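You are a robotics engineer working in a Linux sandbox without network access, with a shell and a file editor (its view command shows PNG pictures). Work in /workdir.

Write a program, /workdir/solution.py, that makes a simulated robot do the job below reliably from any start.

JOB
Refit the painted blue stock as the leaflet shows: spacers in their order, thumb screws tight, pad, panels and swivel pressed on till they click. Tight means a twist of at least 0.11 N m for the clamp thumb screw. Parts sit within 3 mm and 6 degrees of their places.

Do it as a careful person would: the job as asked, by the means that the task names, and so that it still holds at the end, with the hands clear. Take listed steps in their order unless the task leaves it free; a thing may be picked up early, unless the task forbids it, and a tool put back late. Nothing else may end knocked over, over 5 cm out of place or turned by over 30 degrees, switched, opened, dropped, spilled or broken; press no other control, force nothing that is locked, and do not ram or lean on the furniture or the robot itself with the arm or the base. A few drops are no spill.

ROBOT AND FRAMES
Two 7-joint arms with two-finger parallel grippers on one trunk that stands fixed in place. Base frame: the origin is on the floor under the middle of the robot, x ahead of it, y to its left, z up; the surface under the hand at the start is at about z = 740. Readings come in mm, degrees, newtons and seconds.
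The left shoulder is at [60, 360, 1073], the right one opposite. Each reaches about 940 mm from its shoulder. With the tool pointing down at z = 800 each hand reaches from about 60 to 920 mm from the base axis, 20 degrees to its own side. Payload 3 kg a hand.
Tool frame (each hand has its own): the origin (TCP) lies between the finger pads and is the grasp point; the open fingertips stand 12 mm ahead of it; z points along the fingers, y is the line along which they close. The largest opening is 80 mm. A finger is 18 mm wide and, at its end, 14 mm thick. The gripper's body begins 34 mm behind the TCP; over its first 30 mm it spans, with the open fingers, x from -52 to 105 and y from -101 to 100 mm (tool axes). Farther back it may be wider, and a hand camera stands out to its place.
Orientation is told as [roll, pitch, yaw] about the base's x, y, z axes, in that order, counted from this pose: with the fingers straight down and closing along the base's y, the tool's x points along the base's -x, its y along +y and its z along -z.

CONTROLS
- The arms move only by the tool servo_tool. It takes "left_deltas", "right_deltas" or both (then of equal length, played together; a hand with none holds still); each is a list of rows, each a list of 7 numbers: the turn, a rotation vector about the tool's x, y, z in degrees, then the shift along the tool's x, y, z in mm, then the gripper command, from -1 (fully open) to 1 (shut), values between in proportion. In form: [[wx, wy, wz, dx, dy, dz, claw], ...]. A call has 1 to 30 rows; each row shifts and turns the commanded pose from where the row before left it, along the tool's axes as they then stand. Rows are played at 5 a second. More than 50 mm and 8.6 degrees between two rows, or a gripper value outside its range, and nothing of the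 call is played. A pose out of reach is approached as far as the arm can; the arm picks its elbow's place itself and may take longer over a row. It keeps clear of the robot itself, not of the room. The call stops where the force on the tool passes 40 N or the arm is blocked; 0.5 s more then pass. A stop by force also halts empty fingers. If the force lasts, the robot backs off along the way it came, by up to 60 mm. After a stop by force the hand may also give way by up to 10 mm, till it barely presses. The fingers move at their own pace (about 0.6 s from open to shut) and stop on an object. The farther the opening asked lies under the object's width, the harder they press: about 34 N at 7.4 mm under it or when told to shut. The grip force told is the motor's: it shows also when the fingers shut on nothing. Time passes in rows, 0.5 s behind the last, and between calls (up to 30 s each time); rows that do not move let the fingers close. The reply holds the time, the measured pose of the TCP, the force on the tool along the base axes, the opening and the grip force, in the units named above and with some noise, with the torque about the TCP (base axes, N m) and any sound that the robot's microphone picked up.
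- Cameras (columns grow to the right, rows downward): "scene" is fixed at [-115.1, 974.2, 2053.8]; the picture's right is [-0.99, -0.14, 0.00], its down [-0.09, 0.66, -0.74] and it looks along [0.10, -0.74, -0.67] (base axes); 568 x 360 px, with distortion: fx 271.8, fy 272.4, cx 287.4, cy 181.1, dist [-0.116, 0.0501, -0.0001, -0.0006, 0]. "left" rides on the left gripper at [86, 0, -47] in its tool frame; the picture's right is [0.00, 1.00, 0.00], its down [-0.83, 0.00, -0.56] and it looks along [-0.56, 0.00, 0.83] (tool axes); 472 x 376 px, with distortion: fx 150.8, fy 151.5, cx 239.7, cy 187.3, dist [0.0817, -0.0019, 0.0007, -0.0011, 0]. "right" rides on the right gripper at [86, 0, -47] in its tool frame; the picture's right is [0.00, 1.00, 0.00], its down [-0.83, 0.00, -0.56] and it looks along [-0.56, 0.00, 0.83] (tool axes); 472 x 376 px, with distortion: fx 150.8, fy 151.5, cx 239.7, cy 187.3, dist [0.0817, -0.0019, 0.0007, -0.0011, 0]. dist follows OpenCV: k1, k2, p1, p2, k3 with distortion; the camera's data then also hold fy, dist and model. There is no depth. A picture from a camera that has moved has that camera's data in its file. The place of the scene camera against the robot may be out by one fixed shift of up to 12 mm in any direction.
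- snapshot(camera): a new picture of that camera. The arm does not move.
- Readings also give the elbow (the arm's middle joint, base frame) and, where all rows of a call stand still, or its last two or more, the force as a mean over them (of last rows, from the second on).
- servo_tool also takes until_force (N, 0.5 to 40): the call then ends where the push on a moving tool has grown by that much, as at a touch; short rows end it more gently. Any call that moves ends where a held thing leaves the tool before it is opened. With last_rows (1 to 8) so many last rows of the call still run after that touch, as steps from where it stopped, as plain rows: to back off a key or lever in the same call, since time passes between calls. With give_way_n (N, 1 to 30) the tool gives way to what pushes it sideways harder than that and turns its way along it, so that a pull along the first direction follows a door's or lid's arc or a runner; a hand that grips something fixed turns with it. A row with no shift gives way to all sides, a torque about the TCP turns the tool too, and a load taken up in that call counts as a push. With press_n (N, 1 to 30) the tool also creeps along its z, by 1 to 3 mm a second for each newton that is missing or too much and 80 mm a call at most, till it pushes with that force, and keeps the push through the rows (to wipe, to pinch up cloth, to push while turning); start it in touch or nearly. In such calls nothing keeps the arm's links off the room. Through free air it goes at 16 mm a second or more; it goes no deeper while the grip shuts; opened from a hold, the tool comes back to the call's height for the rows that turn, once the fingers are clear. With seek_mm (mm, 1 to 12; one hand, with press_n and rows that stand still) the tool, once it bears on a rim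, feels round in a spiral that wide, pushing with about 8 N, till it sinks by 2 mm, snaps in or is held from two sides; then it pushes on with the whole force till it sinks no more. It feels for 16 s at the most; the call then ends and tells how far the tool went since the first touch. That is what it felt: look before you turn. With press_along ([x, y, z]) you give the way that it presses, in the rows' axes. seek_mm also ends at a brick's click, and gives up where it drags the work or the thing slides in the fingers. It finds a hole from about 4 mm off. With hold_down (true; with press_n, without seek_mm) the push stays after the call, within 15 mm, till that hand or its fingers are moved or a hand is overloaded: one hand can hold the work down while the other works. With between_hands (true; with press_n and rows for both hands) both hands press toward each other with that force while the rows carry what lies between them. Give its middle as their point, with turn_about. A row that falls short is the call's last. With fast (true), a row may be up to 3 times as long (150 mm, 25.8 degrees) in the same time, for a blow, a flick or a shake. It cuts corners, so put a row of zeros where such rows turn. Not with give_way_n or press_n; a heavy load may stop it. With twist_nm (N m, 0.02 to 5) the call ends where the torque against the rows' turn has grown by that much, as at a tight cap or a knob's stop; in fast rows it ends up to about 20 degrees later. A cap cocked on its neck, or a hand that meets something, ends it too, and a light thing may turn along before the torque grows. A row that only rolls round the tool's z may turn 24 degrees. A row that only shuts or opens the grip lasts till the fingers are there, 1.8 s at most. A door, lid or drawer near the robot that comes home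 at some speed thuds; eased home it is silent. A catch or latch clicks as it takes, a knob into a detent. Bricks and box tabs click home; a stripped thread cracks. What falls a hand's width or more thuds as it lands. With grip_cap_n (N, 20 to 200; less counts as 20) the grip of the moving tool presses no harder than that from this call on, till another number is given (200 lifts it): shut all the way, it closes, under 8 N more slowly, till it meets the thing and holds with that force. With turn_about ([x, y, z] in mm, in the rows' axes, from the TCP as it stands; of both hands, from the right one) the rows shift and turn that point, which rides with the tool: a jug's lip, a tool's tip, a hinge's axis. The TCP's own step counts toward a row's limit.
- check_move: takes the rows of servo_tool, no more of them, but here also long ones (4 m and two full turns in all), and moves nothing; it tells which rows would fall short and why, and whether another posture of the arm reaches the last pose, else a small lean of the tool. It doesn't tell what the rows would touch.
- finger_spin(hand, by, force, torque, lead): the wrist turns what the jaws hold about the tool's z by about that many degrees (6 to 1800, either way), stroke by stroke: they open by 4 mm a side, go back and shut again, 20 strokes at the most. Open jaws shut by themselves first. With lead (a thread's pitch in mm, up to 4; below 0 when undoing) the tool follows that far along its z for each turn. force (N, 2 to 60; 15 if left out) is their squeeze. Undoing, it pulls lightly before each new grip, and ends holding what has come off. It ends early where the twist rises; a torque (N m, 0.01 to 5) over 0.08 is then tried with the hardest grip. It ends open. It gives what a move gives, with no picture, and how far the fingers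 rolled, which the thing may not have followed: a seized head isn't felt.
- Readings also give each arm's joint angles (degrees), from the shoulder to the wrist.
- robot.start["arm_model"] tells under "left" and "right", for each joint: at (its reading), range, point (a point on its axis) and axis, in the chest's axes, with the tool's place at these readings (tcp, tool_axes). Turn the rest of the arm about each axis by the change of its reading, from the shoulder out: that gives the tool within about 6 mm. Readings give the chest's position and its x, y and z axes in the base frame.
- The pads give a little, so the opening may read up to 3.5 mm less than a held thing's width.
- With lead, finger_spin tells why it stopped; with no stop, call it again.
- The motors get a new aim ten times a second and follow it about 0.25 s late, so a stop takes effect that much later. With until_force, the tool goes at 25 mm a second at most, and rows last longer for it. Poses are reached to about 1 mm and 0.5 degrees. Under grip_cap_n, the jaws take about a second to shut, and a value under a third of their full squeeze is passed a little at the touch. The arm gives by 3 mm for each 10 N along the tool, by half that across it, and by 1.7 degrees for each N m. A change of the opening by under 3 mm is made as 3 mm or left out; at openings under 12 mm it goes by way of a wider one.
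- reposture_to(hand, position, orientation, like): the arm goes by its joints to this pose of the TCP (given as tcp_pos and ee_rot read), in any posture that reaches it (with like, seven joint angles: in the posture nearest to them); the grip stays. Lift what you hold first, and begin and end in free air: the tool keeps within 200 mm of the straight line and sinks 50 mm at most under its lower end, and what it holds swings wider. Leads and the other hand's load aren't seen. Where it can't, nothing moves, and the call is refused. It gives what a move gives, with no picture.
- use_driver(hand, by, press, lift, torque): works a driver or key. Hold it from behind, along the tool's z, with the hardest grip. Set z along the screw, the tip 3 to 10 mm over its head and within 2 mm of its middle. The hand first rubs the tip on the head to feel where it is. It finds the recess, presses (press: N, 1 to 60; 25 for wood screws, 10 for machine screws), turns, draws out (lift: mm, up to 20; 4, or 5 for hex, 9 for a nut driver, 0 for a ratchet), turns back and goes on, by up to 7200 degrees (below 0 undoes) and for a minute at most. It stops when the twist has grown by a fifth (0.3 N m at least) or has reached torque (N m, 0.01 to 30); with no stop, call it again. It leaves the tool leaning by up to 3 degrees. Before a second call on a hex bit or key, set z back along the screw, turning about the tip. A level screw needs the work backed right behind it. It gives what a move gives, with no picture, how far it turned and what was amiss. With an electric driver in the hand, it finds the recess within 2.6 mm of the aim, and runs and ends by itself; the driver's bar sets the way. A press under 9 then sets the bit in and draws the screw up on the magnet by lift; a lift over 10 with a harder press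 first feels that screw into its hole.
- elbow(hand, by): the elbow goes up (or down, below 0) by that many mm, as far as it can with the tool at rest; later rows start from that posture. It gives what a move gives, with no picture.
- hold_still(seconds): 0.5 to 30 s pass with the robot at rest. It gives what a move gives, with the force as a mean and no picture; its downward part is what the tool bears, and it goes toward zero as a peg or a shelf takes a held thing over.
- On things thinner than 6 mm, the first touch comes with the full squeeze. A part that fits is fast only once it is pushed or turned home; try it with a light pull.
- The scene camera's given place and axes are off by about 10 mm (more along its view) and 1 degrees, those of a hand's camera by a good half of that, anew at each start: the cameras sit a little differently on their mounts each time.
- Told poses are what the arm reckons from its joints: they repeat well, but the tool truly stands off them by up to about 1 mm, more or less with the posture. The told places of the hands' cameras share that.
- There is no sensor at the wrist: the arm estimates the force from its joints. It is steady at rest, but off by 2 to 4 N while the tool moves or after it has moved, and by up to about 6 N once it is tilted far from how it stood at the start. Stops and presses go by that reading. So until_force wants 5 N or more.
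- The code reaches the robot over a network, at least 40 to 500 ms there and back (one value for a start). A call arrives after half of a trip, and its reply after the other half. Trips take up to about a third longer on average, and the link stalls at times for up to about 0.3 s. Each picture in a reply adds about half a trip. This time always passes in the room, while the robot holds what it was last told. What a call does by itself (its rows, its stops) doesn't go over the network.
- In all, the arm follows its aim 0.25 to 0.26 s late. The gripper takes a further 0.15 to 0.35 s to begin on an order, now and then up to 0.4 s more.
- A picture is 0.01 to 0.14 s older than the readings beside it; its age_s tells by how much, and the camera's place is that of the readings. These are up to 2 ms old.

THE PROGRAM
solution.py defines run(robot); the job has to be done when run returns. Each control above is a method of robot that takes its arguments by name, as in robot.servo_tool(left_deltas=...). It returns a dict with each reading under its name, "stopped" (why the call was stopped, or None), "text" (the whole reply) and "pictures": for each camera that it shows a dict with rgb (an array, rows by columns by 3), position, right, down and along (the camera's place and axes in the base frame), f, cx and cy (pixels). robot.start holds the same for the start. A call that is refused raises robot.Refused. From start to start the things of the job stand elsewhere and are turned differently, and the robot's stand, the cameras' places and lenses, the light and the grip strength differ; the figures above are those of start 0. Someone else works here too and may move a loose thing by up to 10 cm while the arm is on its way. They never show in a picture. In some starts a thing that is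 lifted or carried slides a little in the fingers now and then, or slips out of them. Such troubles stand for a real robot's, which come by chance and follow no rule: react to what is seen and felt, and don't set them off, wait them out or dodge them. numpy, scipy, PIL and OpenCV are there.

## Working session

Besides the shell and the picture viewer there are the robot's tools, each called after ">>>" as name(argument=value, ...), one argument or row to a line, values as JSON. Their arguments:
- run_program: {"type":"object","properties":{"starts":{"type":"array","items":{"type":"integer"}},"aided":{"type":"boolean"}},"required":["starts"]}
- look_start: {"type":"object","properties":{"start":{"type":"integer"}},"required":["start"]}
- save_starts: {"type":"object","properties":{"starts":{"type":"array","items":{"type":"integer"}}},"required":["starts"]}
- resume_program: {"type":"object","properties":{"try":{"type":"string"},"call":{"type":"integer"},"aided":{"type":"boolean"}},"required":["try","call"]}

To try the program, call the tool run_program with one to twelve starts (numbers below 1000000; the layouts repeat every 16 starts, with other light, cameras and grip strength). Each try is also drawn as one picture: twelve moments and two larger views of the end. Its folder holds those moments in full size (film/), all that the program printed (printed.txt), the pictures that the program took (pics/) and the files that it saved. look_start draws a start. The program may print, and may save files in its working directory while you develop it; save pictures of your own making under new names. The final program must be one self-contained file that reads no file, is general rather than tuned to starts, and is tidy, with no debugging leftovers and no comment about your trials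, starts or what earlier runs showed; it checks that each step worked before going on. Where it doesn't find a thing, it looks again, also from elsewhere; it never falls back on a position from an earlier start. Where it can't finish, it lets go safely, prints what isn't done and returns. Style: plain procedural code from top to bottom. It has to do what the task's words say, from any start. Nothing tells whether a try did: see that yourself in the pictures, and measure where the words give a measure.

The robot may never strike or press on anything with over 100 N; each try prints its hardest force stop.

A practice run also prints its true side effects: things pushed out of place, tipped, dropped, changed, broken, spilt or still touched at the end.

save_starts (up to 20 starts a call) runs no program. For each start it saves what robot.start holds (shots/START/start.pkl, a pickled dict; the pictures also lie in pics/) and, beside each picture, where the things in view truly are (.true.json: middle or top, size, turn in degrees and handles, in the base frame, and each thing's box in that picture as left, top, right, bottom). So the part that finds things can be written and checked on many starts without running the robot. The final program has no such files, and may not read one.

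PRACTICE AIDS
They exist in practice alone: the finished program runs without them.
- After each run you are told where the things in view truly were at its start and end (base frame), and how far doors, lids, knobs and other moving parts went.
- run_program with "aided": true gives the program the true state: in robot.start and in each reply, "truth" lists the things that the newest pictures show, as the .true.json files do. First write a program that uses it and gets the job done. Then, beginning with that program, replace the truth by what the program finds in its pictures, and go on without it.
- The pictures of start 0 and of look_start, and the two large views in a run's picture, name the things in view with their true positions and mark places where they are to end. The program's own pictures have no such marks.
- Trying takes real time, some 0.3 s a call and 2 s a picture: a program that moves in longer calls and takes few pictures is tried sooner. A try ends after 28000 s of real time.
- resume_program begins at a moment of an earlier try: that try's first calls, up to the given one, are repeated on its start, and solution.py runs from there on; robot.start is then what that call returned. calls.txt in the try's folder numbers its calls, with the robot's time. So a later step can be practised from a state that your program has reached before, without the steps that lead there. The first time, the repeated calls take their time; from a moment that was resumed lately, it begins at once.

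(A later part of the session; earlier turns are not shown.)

>>> run_program(
  starts=[200,201,202,203,204,205,206,207,208,209,210,211],
)

```text
start 200: the program ran to its end; ended at 1569 s after 1031 calls; force stops 0; side effects: none; picture: runs/088_start200/film.png
truly, at the start (base frame, mm): white butt spacer middle [535.0, -214.0, 771.0], turned 0.0 degrees; grey butt spacer middle [535.0, -109.0, 771.0], turned 0.0 degrees; orange butt spacer middle [535.0, -162.0, 771.0], turned 0.0 degrees; blue cheek rest middle [367.0, -49.0, 771.0], turned 85.0 degrees; black recoil pad middle [535.0, -268.0, 771.0], turned 0.0 degrees; clamp thumb screw middle [371.0, 358.0, 765.0], turned -6.0 degrees; clamp thumb screw middle [336.0, 214.0, 765.0], turned -55.0 degrees; carbon side panel middle [537.0, 502.0, 764.0], turned -140.0 degrees; rubber grip panel middle [321.0, 278.0, 756.0], turned 91.0 degrees; push button swivel middle [369.0, 395.0, 784.0], turned 0.0 degrees; blue butt stock middle [526.0, 192.0, 785.0], turned -90.0 degrees; beige work board middle [480.0, 120.0, 764.0], turned -90.0 degrees; stock leaflet middle [805.0, 179.0, 873.0], turned -101.0 degrees
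truly, at the end (base frame, mm): white butt spacer middle [528.0, 22.0, 784.0], turned -1.0 degrees; grey butt spacer middle [528.0, 14.0, 784.0], turned -1.0 degrees; orange butt spacer middle [527.0, 6.0, 784.0], turned -1.0 degrees; blue cheek rest middle [489.0, 120.0, 785.0], turned -91.0 degrees; black recoil pad middle [527.0, -11.0, 785.0], turned -1.0 degrees; clamp thumb screw middle [502.0, 159.0, 808.0], turned 107.0 degrees; clamp thumb screw middle [501.0, 81.0, 808.0], turned -138.0 degrees; carbon side panel middle [552.0, 146.0, 805.0], turned -91.0 degrees; rubber grip panel middle [554.0, 292.0, 806.0], turned 90.0 degrees; push button swivel middle [559.0, 50.0, 815.0], turned -91.0 degrees; blue butt stock middle [528.0, 194.0, 785.0], turned -91.0 degrees; beige work board middle [480.0, 121.0, 764.0], turned -90.0 degrees; stock leaflet middle [805.0, 179.0, 873.0], turned -101.0 degrees
done

start 201: the program ran to its end; ended at 1479 s after 1061 calls; force stops 0; side effects: none; picture: runs/088_start201/film.png
truly, at the start (base frame, mm): white butt spacer middle [685.0, -364.0, 771.0], turned 0.0 degrees; grey butt spacer middle [685.0, -259.0, 771.0], turned 0.0 degrees; orange butt spacer middle [685.0, -312.0, 771.0], turned 0.0 degrees; blue cheek rest middle [503.0, -278.0, 771.0], turned -100.0 degrees; black recoil pad middle [685.0, -418.0, 771.0], turned 0.0 degrees; clamp thumb screw middle [647.0, 414.0, 753.0], turned -7.0 degrees; clamp thumb screw middle [470.0, 36.0, 754.0], turned 132.0 degrees; carbon side panel middle [780.0, 280.0, 755.0], turned 31.0 degrees; rubber grip panel middle [482.0, 393.0, 757.0], turned -21.0 degrees; push button swivel middle [519.0, 245.0, 784.0], turned 0.0 degrees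; blue butt stock middle [676.0, 43.0, 785.0], turned -90.0 degrees; beige work board middle [630.0, -30.0, 764.0], turned -90.0 degrees
truly, at the end (base frame, mm): white butt spacer middle [678.0, -126.0, 784.0], turned 0.0 degrees; grey butt spacer middle [678.0, -134.0, 784.0], turned 0.0 degrees; orange butt spacer middle [678.0, -142.0, 784.0], turned 0.0 degrees; blue cheek rest middle [639.0, -29.0, 785.0], turned -90.0 degrees; black recoil pad middle [678.0, -160.0, 785.0], turned 0.0 degrees; clamp thumb screw middle [651.0, -68.0, 808.0], turned 44.0 degrees; carbon side panel middle [701.0, -2.0, 805.0], turned -90.0 degrees; rubber grip panel middle [702.0, 144.0, 806.0], turned -90.0 degrees; push button swivel middle [709.0, -99.0, 815.0], turned -92.0 degrees; blue butt stock middle [677.0, 45.0, 785.0], turned -90.0 degrees; beige work board middle [630.0, -29.0, 764.0], turned -90.0 degrees; stock leaflet middle [963.0, -43.0, 873.0], turned -95.0 degrees
trying again: the cheek rest has slipped
done

start 202: the program ran to its end; ended at 1803 s after 1313 calls; force stops 1, the hardest at 40 N; side effects: none; picture: runs/088_start202/film.png
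truly, at the start (base frame, mm): white butt spacer middle [685.0, -264.0, 771.0], turned 0.0 degrees; grey butt spacer middle [685.0, -159.0, 771.0], turned 0.0 degrees; orange butt spacer middle [685.0, -212.0, 771.0], turned 0.0 degrees; blue cheek rest middle [505.0, -42.0, 771.0], turned 41.0 degrees; black recoil pad middle [685.0, -318.0, 771.0], turned 0.0 degrees; clamp thumb screw middle [477.0, 475.0, 765.0], turned -105.0 degrees; clamp thumb screw middle [579.0, 106.0, 765.0], turned 53.0 degrees; carbon side panel middle [789.0, 401.0, 755.0], turned -163.0 degrees; rubber grip panel middle [554.0, 252.0, 762.0], turned 21.0 degrees; push button swivel middle [519.0, 345.0, 784.0], turned 0.0 degrees; blue butt stock middle [676.0, 142.0, 785.0], turned -90.0 degrees; beige work board middle [630.0, 70.0, 764.0], turned -90.0 degrees
truly, at the end (base frame, mm): white butt spacer middle [678.0, -28.0, 784.0], turned 179.0 degrees; grey butt spacer middle [678.0, -36.0, 784.0], turned -1.0 degrees; orange butt spacer middle [678.0, -44.0, 784.0], turned -1.0 degrees; blue cheek rest middle [639.0, 70.0, 785.0], turned -91.0 degrees; black recoil pad middle [677.0, -62.0, 785.0], turned -1.0 degrees; clamp thumb screw middle [651.0, 30.0, 808.0], turned -161.0 degrees; carbon side panel middle [702.0, 96.0, 805.0], turned -91.0 degrees; rubber grip panel middle [704.0, 242.0, 806.0], turned -91.0 degrees; push button swivel middle [708.0, -1.0, 815.0], turned -92.0 degrees; blue butt stock middle [678.0, 143.0, 785.0], turned -91.0 degrees; beige work board middle [631.0, 70.0, 764.0], turned -90.0 degrees; stock leaflet middle [933.0, -2.0, 873.0], turned -93.0 degrees
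trying again: the white spacer has slipped
trying again: the white spacer has slipped
trying again: the white spacer has slipped
trying again: the recoil pad has slipped
trying again: the recoil pad has slipped
done

start 203: the program ran to its end; ended at 1304 s after 898 calls; force stops 0; side effects: none; picture: runs/088_start203/film.png
truly, at the start (base frame, mm): white butt spacer middle [585.0, -364.0, 771.0], turned 0.0 degrees; grey butt spacer middle [585.0, -259.0, 771.0], turned 0.0 degrees; orange butt spacer middle [585.0, -312.0, 771.0], turned 0.0 degrees; blue cheek rest middle [432.0, -436.0, 771.0], turned 103.0 degrees; black recoil pad middle [585.0, -418.0, 771.0], turned 0.0 degrees; clamp thumb screw middle [526.0, 247.0, 765.0], turned 147.0 degrees; clamp thumb screw middle [481.0, 343.0, 761.0], turned 156.0 degrees; carbon side panel middle [415.0, 144.0, 760.0], turned -77.0 degrees; rubber grip panel middle [662.0, 319.0, 763.0], turned -47.0 degrees; push button swivel middle [419.0, 245.0, 784.0], turned 0.0 degrees; blue butt stock middle [576.0, 43.0, 785.0], turned -90.0 degrees; stock leaflet middle [870.0, 2.0, 873.0], turned -108.0 degrees; beige work board middle [530.0, -30.0, 764.0], turned -90.0 degrees; wooden rod handle middle [810.0, 445.0, 811.0], turned -90.0 degrees
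truly, at the end (base frame, mm): white butt spacer middle [573.0, -128.0, 784.0], turned -1.0 degrees; grey butt spacer middle [572.0, -136.0, 784.0], turned -1.0 degrees; orange butt spacer middle [572.0, -144.0, 784.0], turned -1.0 degrees; blue cheek rest middle [535.0, -29.0, 785.0], turned -91.0 degrees; black recoil pad middle [572.0, -161.0, 785.0], turned -1.0 degrees; clamp thumb screw middle [548.0, 9.0, 808.0], turned 165.0 degrees; clamp thumb screw middle [546.0, -69.0, 808.0], turned -166.0 degrees; carbon side panel middle [598.0, -4.0, 805.0], turned -91.0 degrees; rubber grip panel middle [601.0, 142.0, 806.0], turned -91.0 degrees; push button swivel middle [604.0, -101.0, 815.0], turned -92.0 degrees; blue butt stock middle [575.0, 44.0, 785.0], turned -91.0 degrees; beige work board middle [530.0, -29.0, 764.0], turned -90.0 degrees; stock leaflet middle [870.0, 2.0, 873.0], turned -108.0 degrees
done

start 204: the program ran to its end; ended at 2070 s after 1486 calls; force stops 0; side effects: none; picture: runs/088_start204/film.png
truly, at the start (base frame, mm): white butt spacer middle [635.0, -264.0, 771.0], turned 0.0 degrees; grey butt spacer middle [635.0, -159.0, 771.0], turned 0.0 degrees; orange butt spacer middle [635.0, -212.0, 771.0], turned 0.0 degrees; blue cheek rest middle [470.0, -28.0, 771.0], turned 66.0 degrees; black recoil pad middle [635.0, -318.0, 771.0], turned 0.0 degrees; clamp thumb screw middle [535.0, 351.0, 766.0], turned -147.0 degrees; clamp thumb screw middle [508.0, 258.0, 766.0], turned -112.0 degrees; carbon side panel middle [743.0, 431.0, 755.0], turned 129.0 degrees; rubber grip panel middle [632.0, 403.0, 762.0], turned 132.0 degrees; push button swivel middle [469.0, 345.0, 784.0], turned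 0.0 degrees; blue butt stock middle [626.0, 143.0, 785.0], turned -90.0 degrees; beige work board middle [580.0, 70.0, 764.0], turned -90.0 degrees
truly, at the end (base frame, mm): white butt spacer middle [624.0, -28.0, 784.0], turned -2.0 degrees; grey butt spacer middle [624.0, -36.0, 784.0], turned -2.0 degrees; orange butt spacer middle [624.0, -44.0, 784.0], turned -2.0 degrees; blue cheek rest middle [587.0, 70.0, 785.0], turned -91.0 degrees; black recoil pad middle [623.0, -61.0, 785.0], turned -1.0 degrees; clamp thumb screw middle [598.0, 31.0, 808.0], turned 165.0 degrees; clamp thumb screw middle [600.0, 109.0, 808.0], turned -167.0 degrees; carbon side panel middle [650.0, 96.0, 805.0], turned 89.0 degrees; rubber grip panel middle [653.0, 242.0, 806.0], turned 89.0 degrees; push button swivel middle [655.0, -1.0, 815.0], turned -94.0 degrees; blue butt stock middle [627.0, 144.0, 785.0], turned -91.0 degrees; beige work board middle [580.0, 71.0, 764.0], turned -90.0 degrees; stock leaflet middle [911.0, 48.0, 873.0], turned -93.0 degrees
trying again: the recoil pad has slipped
trying again: the carbon panel has slipped
done

start 205: the program ran to its end; ended at 1427 s after 946 calls; force stops 0; side effects: none; picture: runs/088_start205/film.png
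truly, at the start (base frame, mm): white butt spacer middle [635.0, -264.0, 771.0], turned 0.0 degrees; grey butt spacer middle [635.0, -159.0, 771.0], turned 0.0 degrees; orange butt spacer middle [635.0, -212.0, 771.0], turned 0.0 degrees; blue cheek rest middle [469.0, -338.0, 771.0], turned 114.0 degrees; black recoil pad middle [635.0, -318.0, 771.0], turned 0.0 degrees; clamp thumb screw middle [616.0, 449.0, 765.0], turned -62.0 degrees; clamp thumb screw middle [517.0, 158.0, 765.0], turned 10.0 degrees; carbon side panel middle [729.0, 435.0, 756.0], turned -177.0 degrees; rubber grip panel middle [482.0, 258.0, 762.0], turned 125.0 degrees; push button swivel middle [469.0, 345.0, 784.0], turned 0.0 degrees; blue butt stock middle [626.0, 142.0, 785.0], turned -90.0 degrees; beige work board middle [580.0, 70.0, 764.0], turned -90.0 degrees; stock leaflet middle [918.0, 30.0, 873.0], turned -88.0 degrees
truly, at the end (base frame, mm): white butt spacer middle [625.0, -28.0, 784.0], turned -1.0 degrees; grey butt spacer middle [625.0, -36.0, 784.0], turned -1.0 degrees; orange butt spacer middle [625.0, -44.0, 784.0], turned -1.0 degrees; blue cheek rest middle [586.0, 70.0, 785.0], turned -91.0 degrees; black recoil pad middle [624.0, -61.0, 785.0], turned -1.0 degrees; clamp thumb screw middle [598.0, 31.0, 808.0], turned -166.0 degrees; clamp thumb screw middle [599.0, 109.0, 808.0], turned -163.0 degrees; carbon side panel middle [649.0, 96.0, 805.0], turned 89.0 degrees; rubber grip panel middle [651.0, 242.0, 806.0], turned 89.0 degrees; push button swivel middle [656.0, -1.0, 815.0], turned -92.0 degrees; blue butt stock middle [626.0, 144.0, 785.0], turned -91.0 degrees; beige work board middle [580.0, 71.0, 764.0], turned -90.0 degrees; stock leaflet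 middle [918.0, 30.0, 873.0], turned -88.0 degrees
done

start 206: the program ran to its end; ended at 1384 s after 967 calls; force stops 0; side effects: none; picture: runs/088_start206/film.png
truly, at the start (base frame, mm): white butt spacer middle [585.0, -364.0, 771.0], turned 0.0 degrees; grey butt spacer middle [585.0, -259.0, 771.0], turned 0.0 degrees; orange butt spacer middle [585.0, -312.0, 771.0], turned 0.0 degrees; blue cheek rest middle [419.0, 22.0, 771.0], turned 163.0 degrees; black recoil pad middle [585.0, -418.0, 771.0], turned 0.0 degrees; clamp thumb screw middle [531.0, 268.0, 765.0], turned 119.0 degrees; clamp thumb screw middle [690.0, 341.0, 765.0], turned -45.0 degrees; carbon side panel middle [630.0, 320.0, 764.0], turned -90.0 degrees; rubber grip panel middle [496.0, 356.0, 762.0], turned 88.0 degrees; push button swivel middle [419.0, 245.0, 784.0], turned 0.0 degrees; blue butt stock middle [576.0, 43.0, 785.0], turned -90.0 degrees; beige work board middle [530.0, -30.0, 764.0], turned -90.0 degrees
truly, at the end (base frame, mm): white butt spacer middle [575.0, -128.0, 784.0], turned -1.0 degrees; grey butt spacer middle [575.0, -136.0, 784.0], turned -1.0 degrees; orange butt spacer middle [574.0, -144.0, 784.0], turned -1.0 degrees; blue cheek rest middle [536.0, -30.0, 785.0], turned -90.0 degrees; black recoil pad middle [574.0, -161.0, 785.0], turned -1.0 degrees; clamp thumb screw middle [548.0, -69.0, 808.0], turned 167.0 degrees; carbon side panel middle [599.0, -4.0, 805.0], turned -91.0 degrees; push button swivel middle [605.0, -101.0, 815.0], turned -92.0 degrees; blue butt stock middle [576.0, 44.0, 785.0], turned -91.0 degrees; beige work board middle [530.0, -29.0, 764.0], turned -90.0 degrees; stock leaflet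 middle [842.0, -49.0, 873.0], turned -89.0 degrees
done

start 207: the program ran to its end; ended at 1447 s after 984 calls; force stops 0; side effects: none; picture: runs/088_start207/film.png
truly, at the start (base frame, mm): white butt spacer middle [635.0, -314.0, 771.0], turned 0.0 degrees; grey butt spacer middle [635.0, -209.0, 771.0], turned 0.0 degrees; orange butt spacer middle [635.0, -262.0, 771.0], turned 0.0 degrees; blue cheek rest middle [480.0, 9.0, 771.0], turned 118.0 degrees; black recoil pad middle [635.0, -368.0, 771.0], turned 0.0 degrees; clamp thumb screw middle [592.0, 301.0, 766.0], turned -168.0 degrees; clamp thumb screw middle [504.0, 348.0, 766.0], turned -15.0 degrees; carbon side panel middle [746.0, 376.0, 755.0], turned 41.0 degrees; rubber grip panel middle [484.0, 162.0, 762.0], turned 160.0 degrees; push button swivel middle [469.0, 295.0, 784.0], turned 0.0 degrees; blue butt stock middle [626.0, 93.0, 785.0], turned -90.0 degrees; beige work board middle [580.0, 20.0, 764.0], turned -90.0 degrees
truly, at the end (base frame, mm): white butt spacer middle [626.0, -78.0, 784.0], turned -1.0 degrees; grey butt spacer middle [626.0, -86.0, 784.0], turned -1.0 degrees; orange butt spacer middle [626.0, -94.0, 784.0], turned -1.0 degrees; blue cheek rest middle [587.0, 20.0, 785.0], turned -90.0 degrees; black recoil pad middle [625.0, -111.0, 785.0], turned -1.0 degrees; clamp thumb screw middle [599.0, -19.0, 808.0], turned -165.0 degrees; carbon side panel middle [651.0, 46.0, 805.0], turned 89.0 degrees; push button swivel middle [657.0, -51.0, 815.0], turned -93.0 degrees; blue butt stock middle [628.0, 94.0, 785.0], turned -91.0 degrees; beige work board middle [580.0, 21.0, 764.0], turned -90.0 degrees; stock leaflet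 middle [908.0, 17.0, 873.0], turned -84.0 degrees
done

start 208: the program ran to its end; ended at 1549 s after 1055 calls; force stops 0; side effects: none; picture: runs/088_start208/film.png
truly, at the start (base frame, mm): white butt spacer middle [685.0, -314.0, 771.0], turned 0.0 degrees; grey butt spacer middle [685.0, -209.0, 771.0], turned 0.0 degrees; orange butt spacer middle [685.0, -262.0, 771.0], turned 0.0 degrees; blue cheek rest middle [513.0, -399.0, 771.0], turned 156.0 degrees; black recoil pad middle [685.0, -368.0, 771.0], turned 0.0 degrees; clamp thumb screw middle [567.0, 453.0, 765.0], turned 56.0 degrees; clamp thumb screw middle [528.0, 129.0, 765.0], turned -60.0 degrees; carbon side panel middle [745.0, 370.0, 764.0], turned 167.0 degrees; rubber grip panel middle [584.0, 346.0, 763.0], turned 107.0 degrees; push button swivel middle [519.0, 295.0, 784.0], turned 0.0 degrees; blue butt stock middle [676.0, 92.0, 785.0], turned -90.0 degrees; beige work board middle [630.0, 20.0, 764.0], turned -90.0 degrees; stock leaflet middle [960.0, 78.0, 873.0], turned -87.0 degrees
truly, at the end (base frame, mm): white butt spacer middle [676.0, -77.0, 784.0], turned 0.0 degrees; grey butt spacer middle [676.0, -85.0, 784.0], turned 0.0 degrees; orange butt spacer middle [677.0, -93.0, 784.0], turned 0.0 degrees; blue cheek rest middle [637.0, 20.0, 785.0], turned -90.0 degrees; black recoil pad middle [676.0, -110.0, 785.0], turned 0.0 degrees; clamp thumb screw middle [649.0, -19.0, 808.0], turned 49.0 degrees; clamp thumb screw middle [650.0, 59.0, 808.0], turned -162.0 degrees; carbon side panel middle [700.0, 47.0, 805.0], turned 90.0 degrees; rubber grip panel middle [700.0, 193.0, 806.0], turned 89.0 degrees; push button swivel middle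 [707.0, -49.0, 815.0], turned -91.0 degrees; blue butt stock middle [676.0, 95.0, 785.0], turned -90.0 degrees; beige work board middle [631.0, 21.0, 764.0], turned -90.0 degrees; stock leaflet middle [960.0, 78.0, 873.0], turned -87.0 degrees
done

start 209: the program ran to its end; ended at 992 s after 817 calls; force stops 0; side effects: none; picture: runs/088_start209/film.png
truly, at the start (base frame, mm): white butt spacer middle [585.0, -214.0, 771.0], turned 0.0 degrees; grey butt spacer middle [585.0, -109.0, 771.0], turned 0.0 degrees; orange butt spacer middle [585.0, -162.0, 771.0], turned 0.0 degrees; blue cheek rest middle [417.0, -44.0, 771.0], turned 140.0 degrees; black recoil pad middle [585.0, -268.0, 771.0], turned 0.0 degrees; clamp thumb screw middle [358.0, 242.0, 749.0], turned -129.0 degrees; clamp thumb screw middle [474.0, 114.0, 765.0], turned -51.0 degrees; carbon side panel middle [637.0, 502.0, 764.0], turned -179.0 degrees; rubber grip panel middle [444.0, 339.0, 762.0], turned 69.0 degrees; push button swivel middle [419.0, 395.0, 784.0], turned 0.0 degrees; blue butt stock middle [576.0, 192.0, 785.0], turned -90.0 degrees; beige work board middle [530.0, 120.0, 764.0], turned -90.0 degrees; stock leaflet middle [813.0, 136.0, 873.0], turned -89.0 degrees
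truly, at the end (base frame, mm): white butt spacer middle [578.0, -192.0, 763.0], turned 0.0 degrees; grey butt spacer middle [585.0, -109.0, 771.0], turned 0.0 degrees; orange butt spacer middle [585.0, -162.0, 771.0], turned 0.0 degrees; blue cheek rest middle [457.0, 112.0, 771.0], turned 1.0 degrees; black recoil pad middle [585.0, -268.0, 771.0], turned 0.0 degrees; clamp thumb screw middle [358.0, 242.0, 749.0], turned -129.0 degrees; clamp thumb screw middle [405.0, 280.0, 761.0], turned -163.0 degrees; carbon side panel middle [637.0, 502.0, 764.0], turned -179.0 degrees; rubber grip panel middle [444.0, 339.0, 762.0], turned 69.0 degrees; push button swivel middle [419.0, 395.0, 784.0], turned 0.0 degrees; blue butt stock middle [576.0, 192.0, 785.0], turned -90.0 degrees; beige work board middle [530.0, 120.0, 764.0], turned -90.0 degrees; stock leaflet middle [813.0, 136.0, 873.0], turned -89.0 degrees
trying again: the white spacer has slipped
trying again: the white spacer cannot be set upright
trying again: the white spacer cannot be set upright
trying again: the white spacer cannot be set upright
trying again: the white spacer cannot be set upright
trying again: the white spacer cannot be set upright
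trying again: the white spacer cannot be set upright
trying again: the white spacer cannot be set upright
trying again: the white spacer cannot be set upright
trying again: the white spacer cannot be set upright
not done: white spacer, grey spacer, orange spacer, recoil pad, cheek rest, first thumb screw, second thumb screw, rubber panel, carbon panel, swivel

start 210: the program ran to its end; ended at 1623 s after 1232 calls; force stops 0; side effects: none; picture: runs/088_start210/film.png
truly, at the start (base frame, mm): white butt spacer middle [635.0, -264.0, 771.0], turned 0.0 degrees; grey butt spacer middle [635.0, -159.0, 771.0], turned 0.0 degrees; orange butt spacer middle [635.0, -212.0, 771.0], turned 0.0 degrees; blue cheek rest middle [466.0, -235.0, 771.0], turned 93.0 degrees; black recoil pad middle [635.0, -318.0, 771.0], turned 0.0 degrees; clamp thumb screw middle [739.0, 278.0, 765.0], turned -77.0 degrees; clamp thumb screw middle [459.0, 192.0, 765.0], turned -54.0 degrees; carbon side panel middle [680.0, 420.0, 764.0], turned -90.0 degrees; rubber grip panel middle [617.0, 392.0, 762.0], turned -178.0 degrees; push button swivel middle [469.0, 345.0, 784.0], turned 0.0 degrees; blue butt stock middle [626.0, 143.0, 785.0], turned -90.0 degrees; beige work board middle [580.0, 70.0, 764.0], turned -90.0 degrees
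truly, at the end (base frame, mm): white butt spacer middle [629.0, -26.0, 784.0], turned 0.0 degrees; grey butt spacer middle [628.0, -34.0, 784.0], turned 0.0 degrees; orange butt spacer middle [629.0, -42.0, 784.0], turned 0.0 degrees; blue cheek rest middle [533.0, 74.0, 771.0], turned 87.0 degrees; black recoil pad middle [629.0, -59.0, 785.0], turned 0.0 degrees; clamp thumb screw middle [457.0, 254.0, 762.0], turned -118.0 degrees; clamp thumb screw middle [461.0, 193.0, 766.0], turned -30.0 degrees; carbon side panel middle [680.0, 422.0, 764.0], turned -90.0 degrees; rubber grip panel middle [617.0, 393.0, 762.0], turned -178.0 degrees; blue butt stock middle [627.0, 146.0, 785.0], turned -90.0 degrees; beige work board middle [580.0, 72.0, 764.0], turned -90.0 degrees; stock leaflet middle [928.0, 192.0, 873.0], turned -88.0 degrees
trying again: the right hand met something on its way down
trying again: the left hand met something on its way down
trying again: the left hand met something on its way down
trying again: the left hand met something on its way down
trying again: the left hand met something on its way down
trying again: the left hand met something on its way down
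trying again: the left hand met something on its way down
trying again: the left hand met something on its way down
trying again: the left hand met something on its way down
trying again: the left hand met something on its way down
not done: cheek rest, first thumb screw, second thumb screw, rubber panel, carbon panel, swivel

start 211: the program ran to its end; ended at 1415 s after 1011 calls; force stops 0; side effects: none; picture: runs/088_start211/film.png
truly, at the start (base frame, mm): white butt spacer middle [635.0, -364.0, 771.0], turned 0.0 degrees; grey butt spacer middle [635.0, -259.0, 771.0], turned 0.0 degrees; orange butt spacer middle [635.0, -312.0, 771.0], turned 0.0 degrees; blue cheek rest middle [458.0, -405.0, 771.0], turned -170.0 degrees; black recoil pad middle [635.0, -418.0, 771.0], turned 0.0 degrees; clamp thumb screw middle [766.0, 186.0, 749.0], turned -37.0 degrees; clamp thumb screw middle [477.0, 54.0, 766.0], turned 89.0 degrees; carbon side panel middle [755.0, 100.0, 748.0], turned -87.0 degrees; rubber grip panel middle [563.0, 367.0, 762.0], turned -144.0 degrees; push button swivel middle [469.0, 245.0, 784.0], turned 0.0 degrees; blue butt stock middle [626.0, 43.0, 785.0], turned -90.0 degrees; wooden rod handle middle [860.0, 445.0, 811.0], turned -90.0 degrees; beige work board middle [580.0, -30.0, 764.0], turned -90.0 degrees
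truly, at the end (base frame, mm): white butt spacer middle [626.0, -128.0, 784.0], turned -1.0 degrees; grey butt spacer middle [625.0, -136.0, 784.0], turned -1.0 degrees; orange butt spacer middle [625.0, -144.0, 784.0], turned -1.0 degrees; blue cheek rest middle [588.0, -30.0, 785.0], turned -91.0 degrees; black recoil pad middle [625.0, -162.0, 785.0], turned -1.0 degrees; clamp thumb screw middle [599.0, -70.0, 808.0], turned 164.0 degrees; clamp thumb screw middle [600.0, 8.0, 808.0], turned -135.0 degrees; carbon side panel middle [650.0, -5.0, 805.0], turned 89.0 degrees; rubber grip panel middle [653.0, 141.0, 806.0], turned -91.0 degrees; push button swivel middle [657.0, -101.0, 815.0], turned -91.0 degrees; blue butt stock middle [627.0, 43.0, 785.0], turned -91.0 degrees; beige work board middle [580.0, -29.0, 764.0], turned -90.0 degrees; stock leaflet middle [891.0, -59.0, 873.0], turned -86.0 degrees
done
```

View /workdir/runs/088_start209/film.png

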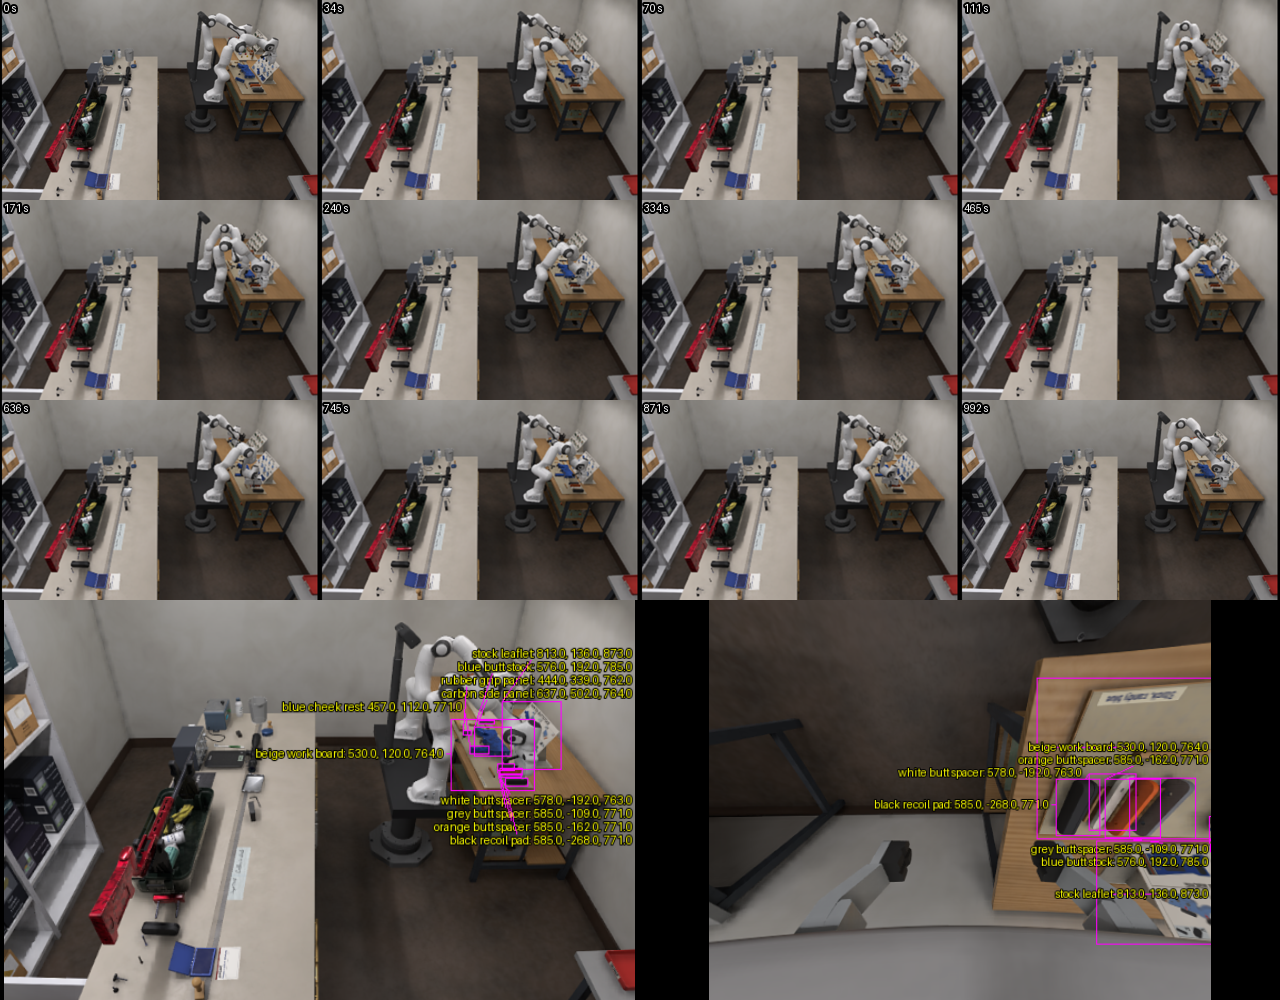

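View /workdir/runs/088_start210/film.png

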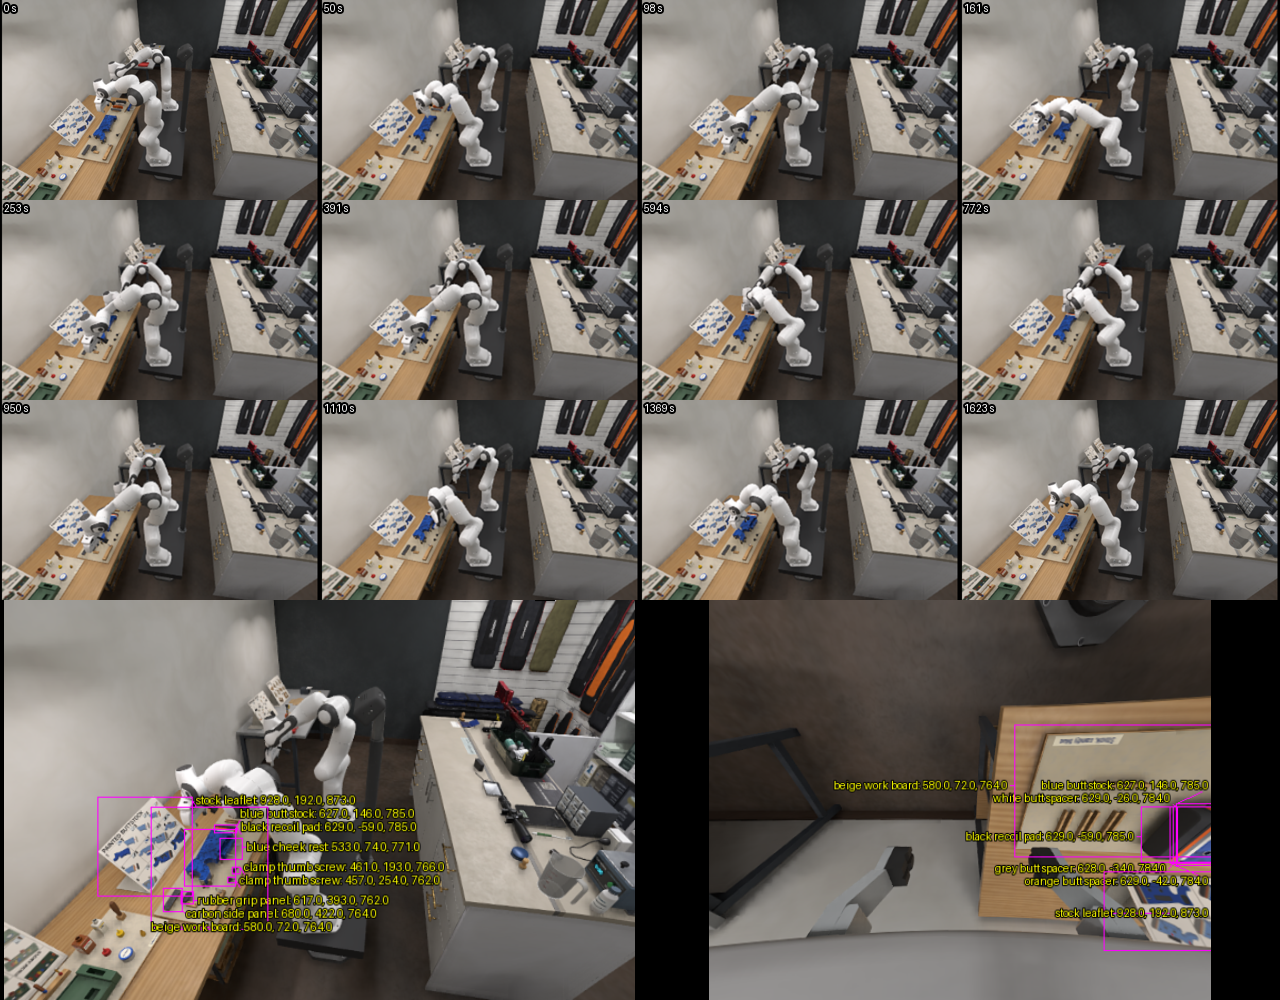

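```bash
cd /workdir && cp solution.py solution_fallback2.py && rm -rf src_c15 && cp -r src src_c15 && ls runs/088_start209 runs/088_start210 | head -30; ls runs/088_start210/pics | wc -l; head -5 runs/088_start210/calls.txt; wc -l src/*; cat dev/trace.py | head -120
```

```text
runs/088_start209:
calls.txt
film
film.png
pics
printed.txt
solution.py

runs/088_start210:
calls.txt
film
film.png
pics
printed.txt
solution.py
362
1 0.4 s check_move
2 3.6 s servo_tool
3 5.8 s reposture_to
4 6.1 s check_move
5 8.4 s servo_tool
   72 src/a_head.py
  157 src/b_motion.py
  178 src/c_vision.py
  168 src/d_shapes.py
  261 src/e_scene.py
  520 src/f_plan.py
  221 src/g_look.py
  200 src/h_handle.py
  247 src/i_seat.py
  140 src/j_run.py
 2164 total


import pickle, time, traceback
np.set_printoptions(suppress=True, precision=1, linewidth=220)
DBG = dict(n=0, truth=[], t0=time.time(), calls=0)
LOG = open('log.txt', 'a')
def log(*a):
    print('%4d %5.0f' % (DBG['calls'], S['reply']['time_s']), *a, file=LOG); LOG.flush()
KEY = {'white spacer': 'white butt', 'grey spacer': 'grey butt', 'orange spacer': 'orange butt', 'recoil pad': 'recoil', 'cheek rest': 'cheek', SCREWS[0]: 'screw', SCREWS[1]: 'screw', 'carbon panel': 'carbon', 'rubber panel': 'rubber', 'swivel': 'swivel'}
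def true_of(key, near):
    T = [t for t in DBG['truth'] if key in t['name']]
    return min(T, key=lambda t: np.linalg.norm(t['centre'] - near)) if T else None
def versus(name, pose):
    P = PARTS[name]['points']; c = at(pose, (P.min(0) + P.max(0)) / 2); t = true_of(KEY[name], c)
    s = 'at %s yaw %.1f tilt %.1f' % (on_bench(pose[0]), heading(pose[1][:, 0]), np.degrees(np.arccos(np.clip(pose[1][2, 2], -1, 1))))
    return s + (' | err %s true yaw %s tilt %s' % (c - t['centre'], t['yaw'], t['tilt']) if t else '')
class Counting:
    def __init__(s, r): s.r = r; s.start = r.start; s.Refused = r.Refused
    def __getattr__(s, n):
        def f(**k):
            if n == 'servo_tool' and SLIP and len(k) == 1 and not DBG.get('busy'):
                key = list(k)[0]; hand = key[:-7]; rows = k[key]
                if hand in S['held'] and np.abs(np.array(rows)[:, 3:6]).sum() > 20:
                    name = S['held'][hand][0]; rng = DBG.setdefault('rng', np.random.default_rng(int(abs(s.start['left_tcp_pos'][0]) * 10) + SLIP[0]))
                    left = DBG.setdefault('slip', {}).setdefault(name, [int(rng.integers(1, 9)) if rng.random() < SLIP[1] else 10000])
                    if 0 <= left[0] < len(rows):
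                        i = left[0]; left[0] = -1; DBG['busy'] = True
                        loose_ = 1 - (opening(hand) + 5) / 40
                        new = rows[:max(i - 1, 0)] + [r[:6] + [loose_] for r in (rows[max(i - 1, 0):] + [[0.0] * 6] * 4)[:4]]
                        f(**{key: new[-30:]}); r = f(**{key: [[0.0] * 6 + [1.0]] * 4}); DBG['busy'] = False
                        log('  INJECTED SLIP', name, 'near', on_bench(r[hand + '_tcp_pos']))
                        return dict(r, stopped='a held thing left the tool')
                    if left[0] >= 0: left[0] -= len(rows)
            DBG['calls'] += 1; r = getattr(s.r, n)(**k)
            if r.get('truth') is not None and n == 'snapshot':
                t = r['truth']; DBG['truth'] = t['things'] if isinstance(t, dict) else t
            if SPY and n == 'servo_tool' and SPY[0] <= DBG['calls'] <= SPY[1]:
                q = s.r.snapshot(camera=SPY[2]); t = q['truth']; t = t['things'] if isinstance(t, dict) else t
                log('        spy', on_bench(r[SPY[2] + '_tcp_pos']), r[SPY[2] + '_ee_rot'], r[SPY[2] + '_grip_width'], r[SPY[2] + '_ft_force'], [(x['name'][:6], on_bench(x['centre']), x['yaw'], x['tilt']) for x in t if any(k in x['name'] for k in SPY[3:])])
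            if SPY and DBG['calls'] > SPY[1]: raise SystemExit
            if n not in ('snapshot', 'check_move'):
                for l in r['text'].split('\n'):
                    if l.startswith(('heard', 'fingers rolled')): log('     ', l)
                if r['stopped'] and 'changed by' not in r['stopped']: log('      STOP', r['stopped'][:150])
            elif n == 'check_move' and not r['text'].startswith('every'): DBG.get('last') != r['text'][:60] and not DBG.update(last=r['text'][:60]) and log('      unreachable', r['text'][r['text'].find('fall short') + 10:][:110].replace('\n', ' '))
            return r
        return f
def wrapf(fn, after=None, before=None):
    orig = globals()[fn]
    def f(*a, **k):
        if before: before(*a, **k)
        r = orig(*a, **k)
        if after: after(r, *a, **k)
        return r
    globals()[fn] = f
def state(): return {k: v for k, v in S.items() if k != 'robot'}
def snap_after(v, hand):
    DBG['n'] += 1; v['id'] = DBG['n']
def bf(r, name, guesses, views):
    near = np.linalg.norm(eye(views[0])[0] - r[0][0]) < 200 and len(views) <= 3
    if near or r[1] > 0.1: log('   fit' if near else '   far', name, 'score %.2f' % r[1], versus(name, r[0]), 'pics', [v.get('id') for v in views][:1])
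    if near: pickle.dump(dict(name=name, guesses=guesses, views=[slim(v) for v in views], S=state(), result=r, truth=DBG['truth']), open('fit%03d.pkl' % views[0]['id'], 'wb'))
def slim(v): return dict(v, maps={}, rgb=np.round(v['rgb']).astype(np.uint8))
def stock_after(r, *a):
    t = true_of('butt stock', S['stock'][0])
    log('   stock', on_bench(S['stock'][0]), 'yaw %.1f' % heading(S['stock'][1][:, 0]), ('err %s yaw %s' % (S['stock'][0] - t['centre'], t['yaw'] + 90)) if t else '')
def inhand_before(hand): DBG['h0'] = S['held'][hand][1]
def inhand_after(r, hand):
    name, held = S['held'][hand][:2]
    if PARTS[name]['kind'] == 'plate': return
    log('   inhand', name, 'shift', held[0] - DBG['h0'][0], 'turn', angle_of(held[1] @ DBG['h0'][1].T), 'w', opening(hand), versus(name, chain(tool(hand), held)), 'pic', DBG['n'])
    pickle.dump(dict(name=name, views=[slim(DBG['view'])], before=DBG['h0'], S=state(), result=held, truth=DBG['truth']), open('hand%03d.pkl' % DBG['n'], 'wb'))
def gdesc(g, pose): 
    R = chain(pose, g['pose'])[1]
    return 'cost %.1f lean %s yaw %.0f at %s cant %s' % (g['cost'], lean_and_yaw(R)[0][:2], lean_and_yaw(R)[1], g['pose'][0], g.get('cant'))
wrapf('snap', lambda v, h: (snap_after(v, h), DBG.update(view=v)))
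wrapf('best_fit', bf)
wrapf('refit_stock', stock_after)
wrapf('calibrate', lambda r, h: (log('calibrated', h, S['mount'][h], S['white'][h]), stock_after(r)))
wrapf('look_in_hand', inhand_after, inhand_before)
wrapf('spot_leaflet', lambda r, v: (log('   leaflet', on_bench(r[0][0]), '%.1f score %.2f' % (heading(r[0][1][:, 0]), r[1])), pickle.dump(dict(views=[slim(x) for x in v], S=state()), open('survey%03d.pkl' % DBG['n'], 'wb'))))
wrapf('pick', lambda r, h, n, g: log('   picked w', opening(h)), lambda h, n, g: log('  pick', h, n, gdesc(g, S['poses'][n])))
wrapf('carry', None, lambda h, n, g, p: log('  carry', n, 'to', on_bench(p[0]), 'yaw %.0f' % heading(p[1][:, 1])))
wrapf('nudge', None, lambda h, n, s: s and log('  nudge', n, 'from', on_bench(s[0][0]), lean_and_yaw(s[0][1]), 'by', s[1]))
wrapf('feel', lambda r, h, by, *a, **k: log('     feel', h, by, 'went %.1f' % r, 'at', on_bench(tool(h)[0]), 'F', force(h), 'stop' if S['reply']['stopped'] else ''))
wrapf('press', lambda r, h, w, n, **k: log('     press', h, n, 'at', on_bench(tool(h)[0]), 'F', force(h)))
wrapf('creep_both', lambda r, l, rr, *a: log('     creep', l, 'L', on_bench(tool('left')[0]), force('left'), 'R', on_bench(tool('right')[0]), force('right')))
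wrapf('pinch', lambda r, p: log('     pinched L', on_bench(tool('left')[0]), force('left'), 'R', on_bench(tool('right')[0]), force('right')))
wrapf('forget_missing', lambda r, v, n: r and log('   MISSING', [x for x in n if x not in S['poses']]))
def checkpoint(name):
    DBG['tries'] = DBG.get('tries', []) + [name]
    if DBG['tries'].count(name) > MAXTRY: raise SystemExit
    log('PART', name, 'real %.0f' % (time.time() - DBG['t0']))
    pickle.dump(state(), open('state%04d.pkl' % DBG['calls'], 'wb'))
wrapf('refit', lambda r, n: log('  home' if r else '  NOT HOME', n), checkpoint)
wrapf('withdraw', None, lambda: log('TROUBLE', traceback.format_exc().strip().split('\n')[-1], [f.name for f in traceback.extract_tb(__import__('sys').exc_info()[2])][1:]))
def move_after(r, hand, p, *a, **k):
    miss = tool(hand)[0] - np.asarray(p, float)
    if not r and np.linalg.norm(miss) > 2.5 and k.get('step', 45) != 0.5: log('      SHORT', hand, miss, 'at', tool(hand)[0], S['reply'][hand + '_ee_rot'], 'J', S['reply'][hand + '_joint angles'], 'F', force(hand))
wrapf('move', move_after)
wrapf('grip', lambda r, h, j: j == 0 and log('    shut on', r, 'miss', tool(h)[0] - S['aim'][h][0], 'F', force(h), 'J', S['reply'][h + '_joint angles']))
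wrapf('survey', None, lambda: log('  survey'))
_run = run
RESUME = None
SPY = EXP = None
MAXTRY = 4
UPSET = set()
SLIP = None
wrapf('recover', None, lambda n: log('  recover', n))
wrapf('pass_on', lambda r, *a: log('  passed', S['reply']['left_joint angles'], S['reply']['right_joint angles']), lambda h, g, p: log('  pass_on', h, 'taker at', g['pose'][0], 'z', g['pose'][1][:, 2], 'to', on_bench(p[0])))
def spy(hand, *keys):
    q = S['robot'].snapshot(camera=hand); r = S['reply']
    log('        spy', [(x['name'][:6], on_bench(x['centre']).tolist().__repr__() and np.round(on_bench(x['centre']), 1).tolist(), x['yaw'], x['tilt']) for x in DBG['truth'] if any(k in x['name'] for k in keys)])
#OPT
def run(robot):
    global prepare, ORDER, RESUME
    if isinstance(RESUME, list):
        RESUME = ['/workdir/runs/%s.pkl' % r for r in RESUME]
        RESUME = min(RESUME, key=lambda f: abs((lambda d: d.get('S', d))(pickle.load(open(f, 'rb')))['reply']['time_s'] - robot.start['time_s']))
    if RESUME:
```

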